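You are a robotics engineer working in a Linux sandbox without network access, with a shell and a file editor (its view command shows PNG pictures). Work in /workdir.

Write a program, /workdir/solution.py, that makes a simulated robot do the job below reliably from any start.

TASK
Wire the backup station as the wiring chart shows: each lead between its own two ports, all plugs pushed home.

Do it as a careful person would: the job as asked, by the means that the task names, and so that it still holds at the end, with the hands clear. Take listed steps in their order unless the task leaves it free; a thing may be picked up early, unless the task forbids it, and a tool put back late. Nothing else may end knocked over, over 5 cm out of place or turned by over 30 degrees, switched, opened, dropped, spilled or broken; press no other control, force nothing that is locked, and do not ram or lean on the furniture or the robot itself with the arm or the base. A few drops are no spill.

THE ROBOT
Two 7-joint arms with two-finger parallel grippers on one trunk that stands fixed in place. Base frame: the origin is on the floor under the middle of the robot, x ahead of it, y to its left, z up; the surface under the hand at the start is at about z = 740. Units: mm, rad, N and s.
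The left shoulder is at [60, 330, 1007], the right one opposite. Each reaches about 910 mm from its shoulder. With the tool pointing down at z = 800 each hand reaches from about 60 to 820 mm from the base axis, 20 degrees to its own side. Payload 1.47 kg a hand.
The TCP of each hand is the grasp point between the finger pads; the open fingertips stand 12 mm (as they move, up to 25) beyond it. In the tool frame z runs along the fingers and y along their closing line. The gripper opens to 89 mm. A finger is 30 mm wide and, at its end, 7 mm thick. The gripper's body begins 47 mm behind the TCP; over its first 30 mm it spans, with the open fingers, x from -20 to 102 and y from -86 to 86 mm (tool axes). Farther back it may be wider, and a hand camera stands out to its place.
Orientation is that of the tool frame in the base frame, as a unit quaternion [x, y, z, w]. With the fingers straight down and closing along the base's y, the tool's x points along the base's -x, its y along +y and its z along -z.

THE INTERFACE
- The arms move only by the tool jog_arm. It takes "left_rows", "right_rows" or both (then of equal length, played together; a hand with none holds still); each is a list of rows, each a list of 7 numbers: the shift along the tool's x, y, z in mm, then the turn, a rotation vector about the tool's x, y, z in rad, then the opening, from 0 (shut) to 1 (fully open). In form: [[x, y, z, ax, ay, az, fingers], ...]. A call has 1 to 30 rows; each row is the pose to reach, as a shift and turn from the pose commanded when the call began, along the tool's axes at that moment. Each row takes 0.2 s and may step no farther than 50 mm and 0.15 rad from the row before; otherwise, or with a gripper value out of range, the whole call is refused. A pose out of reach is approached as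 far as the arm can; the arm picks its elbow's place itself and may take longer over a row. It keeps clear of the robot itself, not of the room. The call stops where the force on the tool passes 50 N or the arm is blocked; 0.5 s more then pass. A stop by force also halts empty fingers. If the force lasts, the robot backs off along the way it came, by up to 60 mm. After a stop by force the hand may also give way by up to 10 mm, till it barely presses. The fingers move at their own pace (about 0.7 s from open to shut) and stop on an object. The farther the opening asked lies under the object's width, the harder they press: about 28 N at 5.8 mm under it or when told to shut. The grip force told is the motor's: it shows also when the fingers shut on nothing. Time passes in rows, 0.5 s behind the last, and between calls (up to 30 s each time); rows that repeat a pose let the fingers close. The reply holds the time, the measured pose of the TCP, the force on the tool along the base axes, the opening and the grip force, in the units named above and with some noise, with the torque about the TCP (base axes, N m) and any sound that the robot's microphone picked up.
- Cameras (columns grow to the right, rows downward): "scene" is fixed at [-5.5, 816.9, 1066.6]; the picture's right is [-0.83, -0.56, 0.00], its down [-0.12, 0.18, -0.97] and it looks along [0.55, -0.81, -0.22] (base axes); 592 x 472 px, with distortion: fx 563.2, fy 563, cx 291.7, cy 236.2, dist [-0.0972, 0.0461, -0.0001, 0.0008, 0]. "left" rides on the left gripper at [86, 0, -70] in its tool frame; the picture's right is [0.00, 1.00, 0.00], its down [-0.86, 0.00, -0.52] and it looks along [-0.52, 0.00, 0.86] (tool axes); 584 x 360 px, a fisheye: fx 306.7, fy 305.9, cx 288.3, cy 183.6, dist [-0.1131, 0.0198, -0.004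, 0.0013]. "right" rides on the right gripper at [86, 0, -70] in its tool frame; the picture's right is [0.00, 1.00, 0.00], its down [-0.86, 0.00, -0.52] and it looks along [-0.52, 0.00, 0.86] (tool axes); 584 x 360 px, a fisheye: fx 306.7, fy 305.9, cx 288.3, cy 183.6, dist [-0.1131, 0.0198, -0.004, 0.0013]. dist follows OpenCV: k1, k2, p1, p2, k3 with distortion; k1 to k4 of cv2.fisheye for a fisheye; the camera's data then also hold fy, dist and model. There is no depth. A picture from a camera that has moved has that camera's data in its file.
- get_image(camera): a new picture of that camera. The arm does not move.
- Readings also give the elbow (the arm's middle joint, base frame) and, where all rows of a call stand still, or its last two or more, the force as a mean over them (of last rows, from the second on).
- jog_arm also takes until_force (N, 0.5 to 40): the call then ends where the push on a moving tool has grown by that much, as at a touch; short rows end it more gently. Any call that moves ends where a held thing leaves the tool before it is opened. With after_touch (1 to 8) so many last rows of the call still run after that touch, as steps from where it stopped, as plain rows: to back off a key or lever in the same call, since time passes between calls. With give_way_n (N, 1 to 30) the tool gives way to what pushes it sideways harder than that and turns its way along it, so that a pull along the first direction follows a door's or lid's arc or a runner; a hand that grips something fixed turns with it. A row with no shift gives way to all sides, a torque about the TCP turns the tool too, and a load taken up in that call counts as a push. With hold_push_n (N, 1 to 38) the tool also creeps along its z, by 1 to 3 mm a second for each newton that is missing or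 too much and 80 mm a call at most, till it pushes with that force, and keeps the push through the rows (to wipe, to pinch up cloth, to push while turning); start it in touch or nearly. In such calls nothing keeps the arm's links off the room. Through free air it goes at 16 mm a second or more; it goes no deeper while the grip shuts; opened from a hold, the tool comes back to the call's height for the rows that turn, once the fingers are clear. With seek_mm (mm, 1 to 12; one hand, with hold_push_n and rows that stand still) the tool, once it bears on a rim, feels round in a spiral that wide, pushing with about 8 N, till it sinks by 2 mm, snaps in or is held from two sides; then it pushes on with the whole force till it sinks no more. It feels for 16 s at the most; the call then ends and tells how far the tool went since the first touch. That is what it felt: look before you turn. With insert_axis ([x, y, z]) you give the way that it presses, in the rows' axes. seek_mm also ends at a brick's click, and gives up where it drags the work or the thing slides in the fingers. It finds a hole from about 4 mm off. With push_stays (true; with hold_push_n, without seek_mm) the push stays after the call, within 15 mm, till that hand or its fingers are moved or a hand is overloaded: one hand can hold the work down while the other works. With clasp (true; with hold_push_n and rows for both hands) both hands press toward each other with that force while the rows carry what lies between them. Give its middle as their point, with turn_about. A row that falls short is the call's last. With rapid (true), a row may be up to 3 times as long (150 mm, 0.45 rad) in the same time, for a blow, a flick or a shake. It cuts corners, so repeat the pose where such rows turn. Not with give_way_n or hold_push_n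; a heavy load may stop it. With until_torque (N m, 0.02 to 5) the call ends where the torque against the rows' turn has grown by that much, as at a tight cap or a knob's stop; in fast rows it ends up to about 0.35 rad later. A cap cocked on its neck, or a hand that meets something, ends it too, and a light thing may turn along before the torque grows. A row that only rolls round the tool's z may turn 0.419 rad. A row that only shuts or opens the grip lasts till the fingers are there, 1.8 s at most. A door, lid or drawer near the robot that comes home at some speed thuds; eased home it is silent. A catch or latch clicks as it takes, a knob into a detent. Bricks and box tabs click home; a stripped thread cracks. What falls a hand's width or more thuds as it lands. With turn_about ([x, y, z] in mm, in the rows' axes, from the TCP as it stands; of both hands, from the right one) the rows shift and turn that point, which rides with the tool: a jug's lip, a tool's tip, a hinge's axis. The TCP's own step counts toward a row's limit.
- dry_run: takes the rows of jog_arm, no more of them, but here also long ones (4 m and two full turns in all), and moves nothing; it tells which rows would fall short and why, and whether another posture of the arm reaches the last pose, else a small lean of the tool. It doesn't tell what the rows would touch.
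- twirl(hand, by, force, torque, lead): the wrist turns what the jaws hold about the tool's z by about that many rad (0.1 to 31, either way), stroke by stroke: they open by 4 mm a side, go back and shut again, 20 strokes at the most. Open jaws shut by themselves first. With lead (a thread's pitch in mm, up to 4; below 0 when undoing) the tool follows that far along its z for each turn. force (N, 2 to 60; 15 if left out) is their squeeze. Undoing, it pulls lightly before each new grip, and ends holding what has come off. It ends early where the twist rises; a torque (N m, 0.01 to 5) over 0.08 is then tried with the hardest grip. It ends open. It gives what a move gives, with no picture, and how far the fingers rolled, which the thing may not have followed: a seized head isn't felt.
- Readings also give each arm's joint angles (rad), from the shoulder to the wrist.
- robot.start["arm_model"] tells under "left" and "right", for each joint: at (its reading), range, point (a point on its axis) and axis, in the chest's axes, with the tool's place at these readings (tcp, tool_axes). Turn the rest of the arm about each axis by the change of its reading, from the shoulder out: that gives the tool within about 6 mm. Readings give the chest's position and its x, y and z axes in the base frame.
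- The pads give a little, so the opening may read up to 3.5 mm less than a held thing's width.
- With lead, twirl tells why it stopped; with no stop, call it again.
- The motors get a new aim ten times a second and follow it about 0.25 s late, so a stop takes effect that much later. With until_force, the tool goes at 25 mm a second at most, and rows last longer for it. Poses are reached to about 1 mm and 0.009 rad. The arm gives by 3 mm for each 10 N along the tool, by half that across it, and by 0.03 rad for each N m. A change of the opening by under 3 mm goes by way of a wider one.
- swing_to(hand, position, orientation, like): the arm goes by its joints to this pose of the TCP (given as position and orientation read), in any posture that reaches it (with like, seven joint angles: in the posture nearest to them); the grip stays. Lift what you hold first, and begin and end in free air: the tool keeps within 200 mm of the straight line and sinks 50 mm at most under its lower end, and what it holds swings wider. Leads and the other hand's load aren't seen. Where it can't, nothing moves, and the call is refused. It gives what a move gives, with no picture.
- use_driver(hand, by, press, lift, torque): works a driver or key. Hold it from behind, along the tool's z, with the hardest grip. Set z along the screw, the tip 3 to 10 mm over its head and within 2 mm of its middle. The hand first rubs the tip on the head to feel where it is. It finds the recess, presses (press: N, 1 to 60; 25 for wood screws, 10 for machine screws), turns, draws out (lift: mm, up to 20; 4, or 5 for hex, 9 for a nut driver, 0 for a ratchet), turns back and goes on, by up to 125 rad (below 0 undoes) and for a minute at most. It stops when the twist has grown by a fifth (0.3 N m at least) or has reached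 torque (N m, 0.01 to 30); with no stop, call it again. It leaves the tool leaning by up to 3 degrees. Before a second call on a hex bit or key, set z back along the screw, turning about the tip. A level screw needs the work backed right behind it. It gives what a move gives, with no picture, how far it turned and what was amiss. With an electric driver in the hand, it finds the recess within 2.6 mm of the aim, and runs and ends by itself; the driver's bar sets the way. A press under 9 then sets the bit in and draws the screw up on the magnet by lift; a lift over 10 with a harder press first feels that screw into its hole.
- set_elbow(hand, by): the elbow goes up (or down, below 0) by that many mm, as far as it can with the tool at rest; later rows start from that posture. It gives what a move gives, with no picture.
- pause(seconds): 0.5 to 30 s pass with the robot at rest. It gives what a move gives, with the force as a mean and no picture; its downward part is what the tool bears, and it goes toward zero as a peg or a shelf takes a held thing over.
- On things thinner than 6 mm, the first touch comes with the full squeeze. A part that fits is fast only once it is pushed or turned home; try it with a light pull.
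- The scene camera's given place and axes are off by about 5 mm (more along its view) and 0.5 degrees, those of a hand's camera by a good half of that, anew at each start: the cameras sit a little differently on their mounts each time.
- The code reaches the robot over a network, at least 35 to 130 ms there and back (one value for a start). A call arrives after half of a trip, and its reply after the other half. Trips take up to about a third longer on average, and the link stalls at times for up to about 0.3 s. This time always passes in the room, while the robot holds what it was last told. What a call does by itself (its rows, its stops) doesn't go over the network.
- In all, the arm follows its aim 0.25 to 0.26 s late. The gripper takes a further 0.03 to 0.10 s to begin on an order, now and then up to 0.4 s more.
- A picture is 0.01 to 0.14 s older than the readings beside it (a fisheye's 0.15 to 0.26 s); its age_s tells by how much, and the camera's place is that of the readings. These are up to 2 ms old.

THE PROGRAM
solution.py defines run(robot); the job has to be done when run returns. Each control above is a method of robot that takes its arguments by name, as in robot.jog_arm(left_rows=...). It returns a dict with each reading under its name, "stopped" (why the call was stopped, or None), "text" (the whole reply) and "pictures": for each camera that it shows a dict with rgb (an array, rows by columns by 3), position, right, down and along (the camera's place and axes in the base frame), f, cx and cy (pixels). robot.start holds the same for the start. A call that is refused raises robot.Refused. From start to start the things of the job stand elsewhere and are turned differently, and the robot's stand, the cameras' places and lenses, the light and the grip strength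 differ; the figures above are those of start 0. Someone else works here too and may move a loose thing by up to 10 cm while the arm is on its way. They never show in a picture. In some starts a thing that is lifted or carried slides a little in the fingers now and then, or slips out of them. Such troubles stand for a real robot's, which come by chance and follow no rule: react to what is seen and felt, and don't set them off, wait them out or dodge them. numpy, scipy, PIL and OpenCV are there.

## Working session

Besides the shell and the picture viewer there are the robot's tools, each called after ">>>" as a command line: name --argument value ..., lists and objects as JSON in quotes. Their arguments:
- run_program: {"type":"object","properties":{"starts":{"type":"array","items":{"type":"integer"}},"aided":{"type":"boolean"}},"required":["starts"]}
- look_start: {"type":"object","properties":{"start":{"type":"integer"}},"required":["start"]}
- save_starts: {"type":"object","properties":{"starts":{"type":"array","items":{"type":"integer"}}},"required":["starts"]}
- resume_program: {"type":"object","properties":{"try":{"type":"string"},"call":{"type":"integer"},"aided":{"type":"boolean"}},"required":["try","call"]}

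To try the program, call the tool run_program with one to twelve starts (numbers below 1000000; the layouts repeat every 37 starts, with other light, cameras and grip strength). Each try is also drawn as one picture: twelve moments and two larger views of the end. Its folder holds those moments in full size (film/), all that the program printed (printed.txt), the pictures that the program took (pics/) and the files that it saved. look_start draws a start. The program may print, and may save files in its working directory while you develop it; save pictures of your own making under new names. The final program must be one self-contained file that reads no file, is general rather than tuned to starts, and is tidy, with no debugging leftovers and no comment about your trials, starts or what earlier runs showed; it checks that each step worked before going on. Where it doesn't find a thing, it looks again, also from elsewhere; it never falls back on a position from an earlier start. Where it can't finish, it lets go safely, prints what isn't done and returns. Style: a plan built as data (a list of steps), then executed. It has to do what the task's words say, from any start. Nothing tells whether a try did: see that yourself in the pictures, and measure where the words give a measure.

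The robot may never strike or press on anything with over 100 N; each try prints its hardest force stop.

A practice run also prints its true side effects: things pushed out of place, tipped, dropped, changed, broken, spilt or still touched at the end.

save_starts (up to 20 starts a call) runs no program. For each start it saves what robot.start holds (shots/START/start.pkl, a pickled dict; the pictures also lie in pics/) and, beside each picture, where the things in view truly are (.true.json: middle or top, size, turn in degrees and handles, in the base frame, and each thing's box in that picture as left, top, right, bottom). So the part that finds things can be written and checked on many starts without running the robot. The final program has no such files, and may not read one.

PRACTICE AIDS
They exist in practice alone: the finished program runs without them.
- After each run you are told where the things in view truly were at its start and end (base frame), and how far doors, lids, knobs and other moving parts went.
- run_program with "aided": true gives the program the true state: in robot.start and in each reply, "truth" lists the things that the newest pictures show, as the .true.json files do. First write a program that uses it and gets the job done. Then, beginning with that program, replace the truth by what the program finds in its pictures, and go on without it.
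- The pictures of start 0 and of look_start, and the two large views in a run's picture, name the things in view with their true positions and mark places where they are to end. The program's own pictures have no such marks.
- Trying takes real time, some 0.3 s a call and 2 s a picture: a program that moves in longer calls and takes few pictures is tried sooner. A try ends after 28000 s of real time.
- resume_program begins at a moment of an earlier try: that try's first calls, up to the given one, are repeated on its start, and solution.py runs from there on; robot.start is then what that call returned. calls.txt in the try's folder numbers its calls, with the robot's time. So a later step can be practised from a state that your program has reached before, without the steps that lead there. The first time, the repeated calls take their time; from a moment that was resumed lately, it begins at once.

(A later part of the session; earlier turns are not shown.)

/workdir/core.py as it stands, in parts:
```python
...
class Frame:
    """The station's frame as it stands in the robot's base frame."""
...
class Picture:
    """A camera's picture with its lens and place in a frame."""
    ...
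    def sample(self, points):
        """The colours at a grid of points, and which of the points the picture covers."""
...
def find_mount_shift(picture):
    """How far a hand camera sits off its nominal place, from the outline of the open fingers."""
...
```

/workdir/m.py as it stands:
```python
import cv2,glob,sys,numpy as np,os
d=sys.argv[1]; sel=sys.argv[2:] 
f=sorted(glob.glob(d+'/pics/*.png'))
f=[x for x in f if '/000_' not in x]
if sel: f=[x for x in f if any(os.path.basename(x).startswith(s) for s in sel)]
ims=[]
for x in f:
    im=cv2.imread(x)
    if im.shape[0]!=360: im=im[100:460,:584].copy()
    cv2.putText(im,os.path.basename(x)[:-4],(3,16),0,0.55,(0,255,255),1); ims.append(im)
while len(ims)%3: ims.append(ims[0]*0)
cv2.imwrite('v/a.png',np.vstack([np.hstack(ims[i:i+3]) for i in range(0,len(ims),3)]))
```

>>> run_program --starts '[15,17,6]' --aided true

```text
start 15: the program ran to its end; ended at 29 s after 21 calls; force stops 0; side effects: none; picture: runs/007_start15/film.png
truly, at the start (base frame, mm): blue lead middle [336.0, 305.0, 742.0]; blue plug middle [328.0, 449.0, 745.0], turned -8.0 degrees; blue plug middle [381.0, 437.0, 745.0], turned -6.0 degrees; yellow lead middle [380.0, 181.0, 743.0]; yellow plug middle [340.0, 317.0, 746.0], turned 2.0 degrees; yellow plug middle [398.0, 322.0, 745.0], turned 4.0 degrees; white lead middle [499.0, -54.0, 742.0]; white plug middle [479.0, 86.0, 745.0], turned -3.0 degrees; white plug middle [533.0, 84.0, 745.0], turned -3.0 degrees; red lead middle [490.0, -146.0, 743.0]; red plug middle [451.0, -19.0, 746.0], turned 21.0 degrees; red plug middle [501.0, 0.0, 746.0], turned 21.0 degrees; black lead middle [391.0, -118.0, 742.0]; black plug middle [318.0, 4.0, 746.0], turned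 20.0 degrees; black plug middle [369.0, 22.0, 746.0], turned 20.0 degrees
truly, at the end (base frame, mm): blue lead middle [336.0, 305.0, 742.0]; blue plug middle [328.0, 449.0, 745.0], turned -8.0 degrees; blue plug middle [381.0, 437.0, 745.0], turned -6.0 degrees; yellow lead middle [380.0, 181.0, 743.0]; yellow plug middle [340.0, 317.0, 746.0], turned 2.0 degrees; yellow plug middle [398.0, 322.0, 745.0], turned 4.0 degrees; white lead middle [479.0, -46.0, 744.0]; white plug middle [479.0, 86.0, 745.0], turned -3.0 degrees; white plug middle [439.0, 91.0, 745.0], turned 15.0 degrees; red lead middle [488.0, -146.0, 743.0]; red plug middle [451.0, -19.0, 746.0], turned 20.0 degrees; red plug middle [501.0, 0.0, 746.0], turned 18.0 degrees; black lead middle [391.0, -118.0, 742.0]; black plug middle [318.0, 4.0, 746.0], turned 20.0 degrees; black plug middle [369.0, 22.0, 746.0], turned 20.0 degrees
[546.92492984  50.14990594] Plug(colour='white', at=array([-13.90701026,  35.52002764,   5.        ]), yaw=np.float64(87.11456532325903), on_edge=False, score=90)
park t 5.3 p [-266.2 -540.1  260.6] [-40.2  -0.3   0. ] aim [-265.8 -540.7  260. ] F [-0.5, -0.2, 0.1] w 88.9
chart t 7.1 p [-269.    59.8  260.6] [ 0.3 40.1  0.3] aim [-270.   60.  260.] F [0.0, 0.2, 0.9] w 88.8
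above t 12.5 p [-40.5  36.6 100.2] [-2.8 20.1 -0.1] aim [-40.1  36.3  99.6] F [0.4, -0.2, 0.4] w 39.6
near t 14.9 p [-29.4  36.6  39.4] [-2.8 20.1 -0.1] aim [-30.1  36.3  39.6] F [0.1, 0.9, -0.6] w 39.6
touch t 18.1 p [-29.4  36.9  29.6] [-2.8 20.1 -0.1] aim [-30.1  36.3  27.6] F [0.6, -0.5, -0.3] w 39.6
back t 18.9 p [-28.7  37.3  31.9] [-2.8 19.8 -0.1] aim [-29.4  36.9  30.1] F [0.3, -0.1, -0.4] w 39.6
shut t 20.6 p [-28.9  37.1  32.4] [-2.8 20.1 -0.1] aim [-29.4  36.9  30.1] F [-1.2, -0.6, 0.7] w 29.9
lift t 22.0 p [-38.4  37.7  46.8] [-2.8 20.1 -0.1] aim [-39.4  36.9  45.1] F [0.3, -0.8, -0.2] w 29.9
drag t 24.0 p [-127.7   38.    46.3] [-2.8 20.1  0. ] aim [-129.4   36.9   45.1] F [-0.1, 0.3, -0.6] w 29.9
[([-68.0, 37.0, 5.0], 87, 90), ([-112.0, 38.0, 20.0], 86, 90)]
down t 26.4 p [-128.2   38.1   32.4] [-2.8 20.1 -0.1] aim [-128.2   38.1   32.4] F [0.2, 0.0, 0.8] w 29.9
    > stopped in row 6 (left hand): the force on the tool changed by as much as was asked; the commanded pose now lies on the row's line, as far along as the tool got
[([-68.0, 37.0, 5.0], 87, 90), ([-108.0, 42.0, 5.0], 105, 90)]

start 17: the program ran to its end; ended at 26 s after 19 calls; force stops 0; side effects: none; picture: runs/007_start17/film.png
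truly, at the start (base frame, mm): blue lead middle [528.0, 362.0, 742.0]; blue plug middle [504.0, 502.0, 745.0], turned -1.0 degrees; blue plug middle [558.0, 501.0, 745.0], turned -1.0 degrees; yellow lead middle [470.0, 222.0, 742.0]; yellow plug middle [428.0, 349.0, 745.0], turned 21.0 degrees; yellow plug middle [478.0, 368.0, 745.0], turned 21.0 degrees; white lead middle [555.0, 26.0, 742.0]; white plug middle [520.0, 138.0, 745.0], turned 16.0 degrees; white plug middle [572.0, 153.0, 745.0], turned 16.0 degrees; red lead middle [563.0, -195.0, 742.0]; red plug middle [567.0, -53.0, 746.0], turned -13.0 degrees; red plug middle [620.0, -65.0, 746.0], turned -12.0 degrees; black lead middle [385.0, -26.0, 734.0]; black plug middle [415.0, 113.0, 746.0], turned -26.0 degrees; black plug middle [464.0, 89.0, 746.0], turned -26.0 degrees
truly, at the end (base frame, mm): blue lead middle [528.0, 362.0, 742.0]; blue plug middle [504.0, 502.0, 745.0], turned -1.0 degrees; blue plug middle [558.0, 501.0, 745.0], turned -1.0 degrees; yellow lead middle [470.0, 222.0, 742.0]; yellow plug middle [428.0, 349.0, 745.0], turned 21.0 degrees; yellow plug middle [478.0, 368.0, 745.0], turned 21.0 degrees; white lead middle [555.0, 31.0, 742.0]; white plug middle [520.0, 138.0, 745.0], turned 16.0 degrees; white plug middle [572.0, 154.0, 745.0], turned 19.0 degrees; red lead middle [540.0, -194.0, 743.0]; red plug middle [568.0, -54.0, 746.0], turned -14.0 degrees; red plug middle [523.0, -63.0, 746.0], turned -1.0 degrees; black lead middle [385.0, -26.0, 734.0]; black plug middle [415.0, 113.0, 746.0], turned -26.0 degrees; black plug middle [464.0, 89.0, 746.0], turned -26.0 degrees
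[647.20680532  97.53579315] Plug(colour='red', at=array([ -27.1639703 , -160.82078522,    6.        ]), yaw=np.float64(77.88935491515491), on_edge=False, score=90)
park t 5.1 p [-364.9  393.   259.4] [40.1 -0.   0.3] aim [-366.4  393.2  260. ] F [0.3, 0.2, -0.2] w 88.8
chart t 7.0 p [-269.3   60.5  259.8] [-0.2 39.8  0. ] aim [-270.   60.  260.] F [-0.1, 0.7, -0.1] w 88.6
above t 10.6 p [ -52.8 -156.6   99.7] [-12.   20.2  -0.1] aim [ -53.  -157.4   99.6] F [-0.8, -0.8, 0.6] w 40.5
near t 12.2 p [ -43.  -156.9   39.8] [-12.   20.2   0. ] aim [ -43.  -157.4   39.6] F [0.5, 0.2, -0.7] w 40.5
touch t 15.4 p [ -42.5 -157.6   29.2] [-12.   20.2  -0.1] aim [ -43.  -157.4   27.6] F [-0.5, -0.8, 1.2] w 40.5
back t 16.2 p [ -42.9 -157.6   29.6] [-12.   20.2  -0.1] aim [ -42.5 -157.6   29.7] F [-0.4, 0.2, 0.6] w 40.5
shut t 17.8 p [ -42.5 -157.8   30.6] [-12.1  20.2  -0.1] aim [ -42.5 -157.6   29.7] F [0.6, -2.0, 2.6] w 29.8
lift t 19.2 p [ -52.9 -157.6   44.9] [-12.   20.2   0. ] aim [ -52.5 -157.6   44.7] F [0.7, 0.0, 0.2] w 29.8
drag t 21.2 p [-142.4 -158.2   45.2] [-12.1  20.2   0. ] aim [-142.5 -157.6   44.7] F [-0.5, -0.4, 0.3] w 29.8
[([-80.0, -149.0, 6.0], 77, 91), ([-127.0, -160.0, 21.0], 78, 90)]
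down t 23.6 p [-141.7 -157.2   32.2] [-12.   20.2   0. ] aim [-141.7 -157.2   32.2] F [-0.1, -0.6, 2.2] w 29.8
    > stopped in row 6 (right hand): the force on the tool changed by as much as was asked; the commanded pose now lies on the row's line, as far along as the tool got
[([-79.0, -150.0, 6.0], 76, 90), ([-124.0, -159.0, 6.0], 89, 91)]

start 6: the program ran to its end; ended at 27 s after 21 calls; force stops 0; side effects: none; picture: runs/007_start6/film.png
truly, at the start (base frame, mm): blue lead middle [644.0, 315.0, 742.0]; blue plug middle [572.0, 437.0, 745.0], turned 20.0 degrees; blue plug middle [623.0, 455.0, 745.0], turned 20.0 degrees; yellow lead middle [426.0, 245.0, 737.0]; yellow plug middle [477.0, 376.0, 745.0], turned -33.0 degrees; yellow plug middle [523.0, 347.0, 745.0], turned -33.0 degrees; white lead middle [648.0, -38.0, 742.0]; white plug middle [620.0, 101.0, 745.0], turned 0.0 degrees; white plug middle [674.0, 101.0, 745.0], turned 0.0 degrees; red lead middle [595.0, -295.0, 743.0]; red plug middle [600.0, -157.0, 746.0], turned -12.0 degrees; red plug middle [654.0, -162.0, 746.0], turned -12.0 degrees; black lead middle [523.0, -274.0, 743.0]; black plug middle [492.0, -130.0, 746.0], turned 3.0 degrees; black plug middle [544.0, -138.0, 746.0], turned -1.0 degrees
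truly, at the end (base frame, mm): blue lead middle [644.0, 315.0, 742.0]; blue plug middle [572.0, 437.0, 745.0], turned 20.0 degrees; blue plug middle [623.0, 455.0, 745.0], turned 20.0 degrees; yellow lead middle [426.0, 245.0, 737.0]; yellow plug middle [477.0, 376.0, 745.0], turned -33.0 degrees; yellow plug middle [523.0, 347.0, 745.0], turned -33.0 degrees; white lead middle [619.0, -33.0, 743.0]; white plug middle [620.0, 101.0, 745.0], turned 0.0 degrees; white plug middle [575.0, 102.0, 745.0], turned 11.0 degrees; red lead middle [595.0, -295.0, 743.0]; red plug middle [600.0, -157.0, 746.0], turned -12.0 degrees; red plug middle [654.0, -162.0, 746.0], turned -12.0 degrees; black lead middle [523.0, -274.0, 743.0]; black plug middle [492.0, -130.0, 746.0], turned 3.0 degrees; black plug middle [544.0, -138.0, 746.0], turned -1.0 degrees
[697.44986822  -3.30697707] Plug(colour='white', at=array([-23.07858787, 106.08842674,   5.        ]), yaw=np.float64(89.79940371336284), on_edge=False, score=90)
park t 5.1 p [-418.1 -484.9  260.7] [-39.8   0.1   0. ] aim [-419.2 -485.2  260. ] F [-0.2, -0.5, 0.1] w 88.8
chart t 6.9 p [-269.3   59.5  260.5] [-0.  40.   0.2] aim [-270.   60.  260.] F [0.9, -0.2, -0.1] w 88.8
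above t 10.9 p [-48.8 106.8  99.4] [-0.  20.   0.3] aim [-49.3 106.1  99.6] F [0.1, 0.3, 0.5] w 39.9
near t 13.1 p [-39.4 105.7  39.8] [-0.  20.   0.3] aim [-39.3 106.1  39.6] F [0.5, 0.4, -0.6] w 39.9
touch t 16.6 p [-38.9 106.1  29.1] [-0.  20.   0.3] aim [-38.9 106.1  29.1] F [0.4, 0.4, 0.7] w 39.9
    > stopped in row 13 (left hand): the force on the tool changed by as much as was asked; the commanded pose now lies on the row's line, as far along as the tool got
back t 17.4 p [-38.8 106.   29.2] [-0.  20.   0.3] aim [-38.9 106.1  29.6] F [-0.9, -0.1, 0.6] w 39.9
shut t 18.9 p [-38.7 105.7  30.7] [ 0.  20.  -0.2] aim [-38.9 106.1  29.6] F [0.0, 0.5, 1.6] w 29.8
lift t 20.1 p [-49.2 106.3  43.8] [ 0.  20.  -0.2] aim [-48.9 106.1  44.6] F [0.1, 0.1, 0.7] w 29.8
drag t 21.9 p [-138.8  105.7   44.9] [ 0.  20.1 -0.2] aim [-138.9  106.1   44.6] F [-0.1, -0.1, -0.9] w 29.8
[([-77.0, 106.0, 5.0], 90, 90), ([-122.0, 107.0, 20.0], 89, 89)]
down t 24.2 p [-138.8  106.5   30.6] [ 0.  20.1 -0.2] aim [-138.8  106.5   30.6] F [0.4, 0.5, 0.3] w 29.8
    > stopped in row 6 (left hand): the force on the tool changed by as much as was asked; the commanded pose now lies on the row's line, as far along as the tool got
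[([-77.0, 106.0, 5.0], 90, 90), ([-122.0, 107.0, 5.0], 101, 90)]
```

```bash
cd /workdir; python m.py runs/007_start15; cp v/a.png v/b.png;  python m.py runs/007_start17; python -c "
import cv2,numpy as np
cv2.imwrite('v/a.png',np.vstack([cv2.imread('v/b.png'),cv2.imread('v/a.png')]))"
```

```text
(no output)
```

View /workdir/v/a.png

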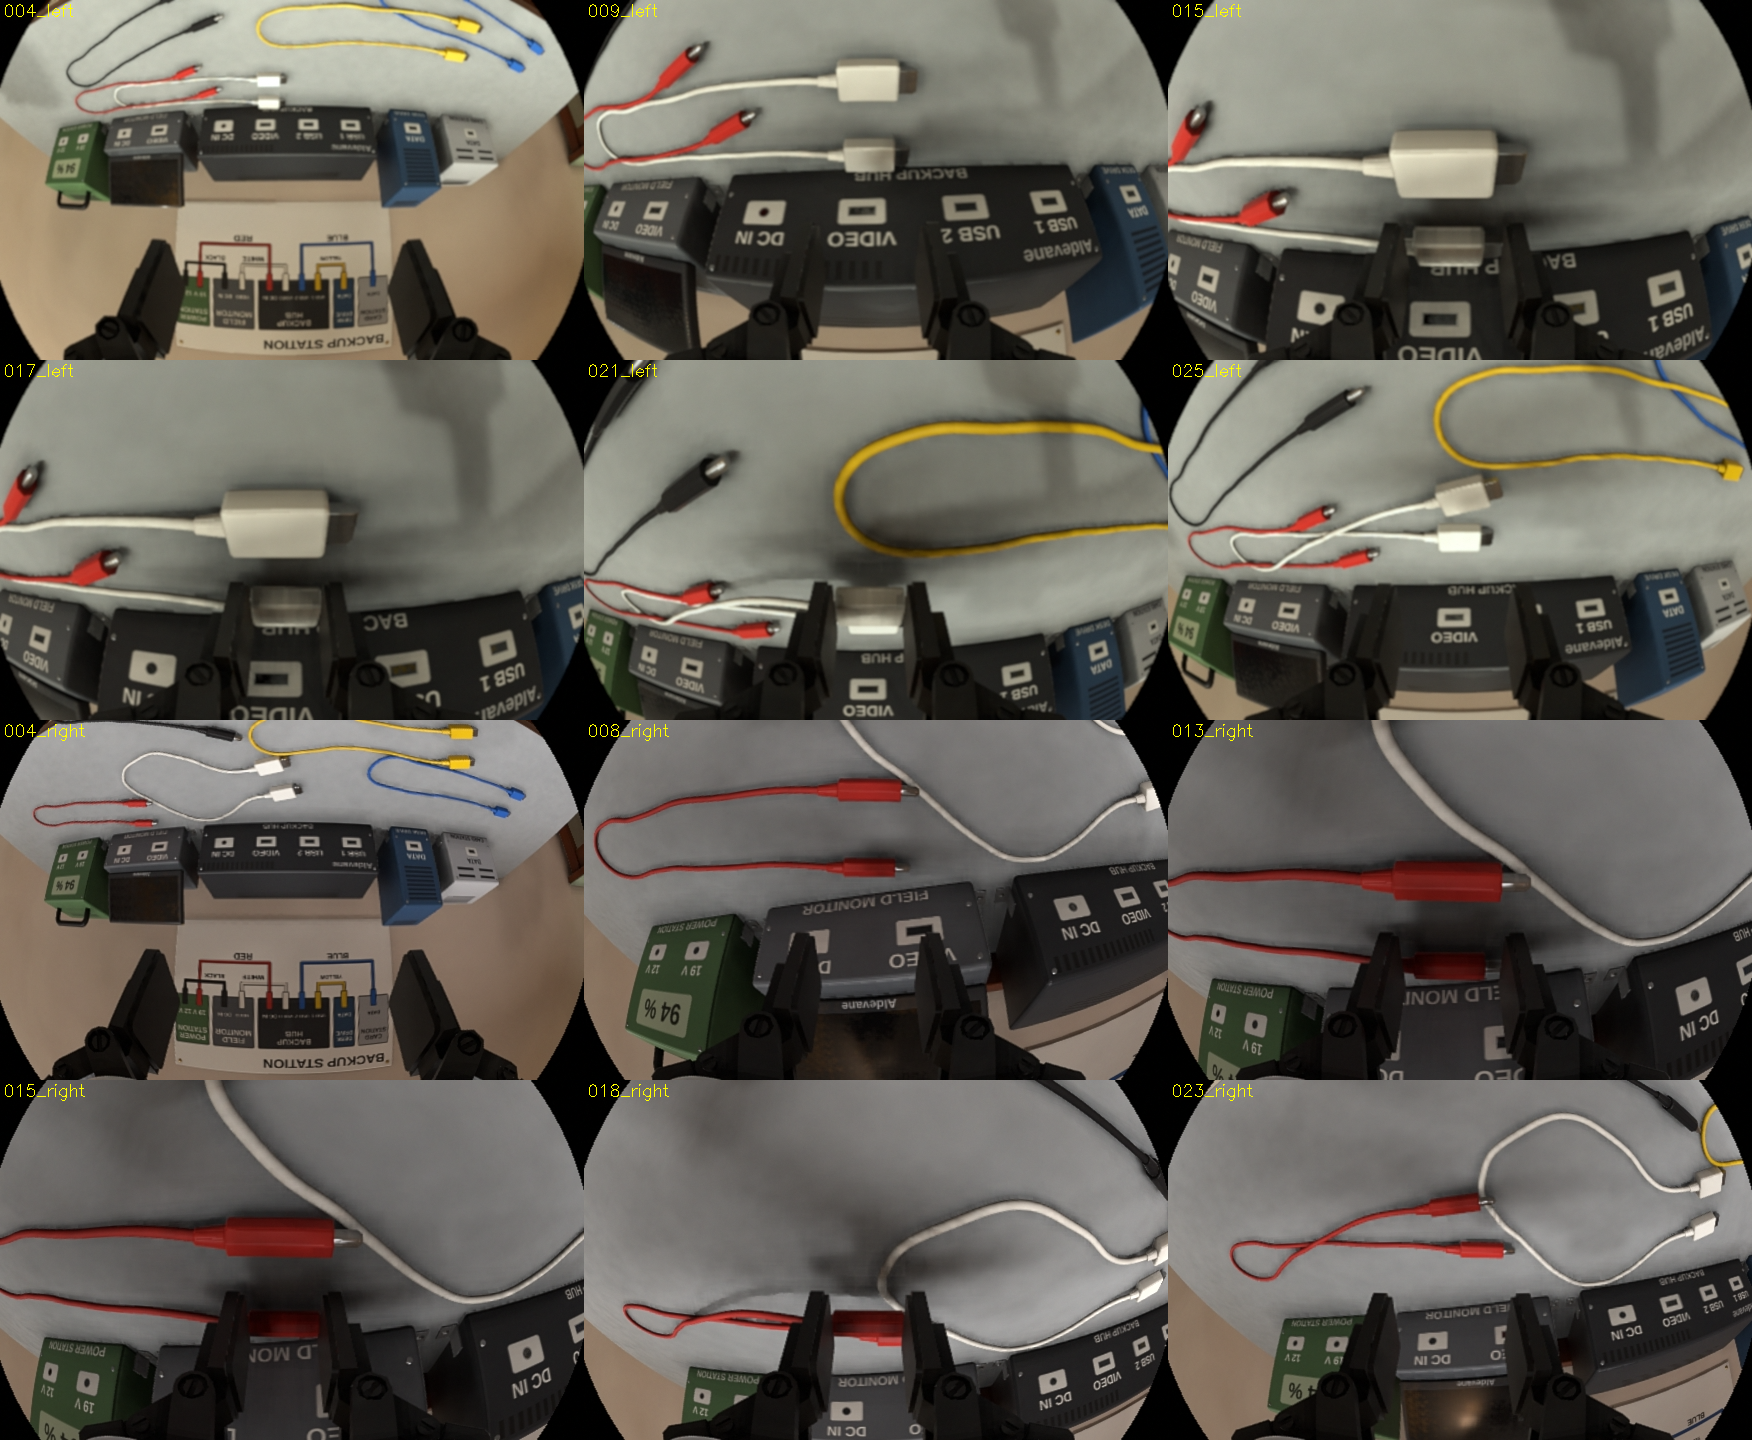

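```bash
cd /workdir; cat src/a_model.py src/b_vision.py > core.py; cat > t1.py <<'E'
import core as C, numpy as np, json, cv2, pickle
from geo import start
def load(path):
    p=json.load(open(path+'.json')); p['rgb']=cv2.imread(path+'.png')[:,:,::-1].copy(); return p
ims=[]
for run,h,o in(('007_start15','left',(547,50)),('007_start17','right',(647.2,97.5)),('007_start6','left',(697.4,-3.3))):
    F=C.Frame((*o,740));sh=C.find_mount_shift(C.Picture(load(f'runs/{run}/pics/000_{h}'),F,opening=88.7))
    pic=C.Picture(load(f'runs/{run}/pics/004_{h}'),F,sh)
    z,y=np.meshgrid(np.arange(330,170,-0.5),np.arange(280,-170,-0.5),indexing='ij')
    im=pic.sample(np.dstack([np.full_like(y,165),y,z]))[0].astype(np.uint8)[:,:,::-1].copy()
    for p in C.PORTS: cv2.circle(im,(int((280-(0.467*p.y+52))*2),(330-252)*2),2,(0,255,0),-1)
    ims.append(im)
cv2.imwrite('v/a.png',np.vstack(ims))
E
python t1.py
```

```text
(no output)
```

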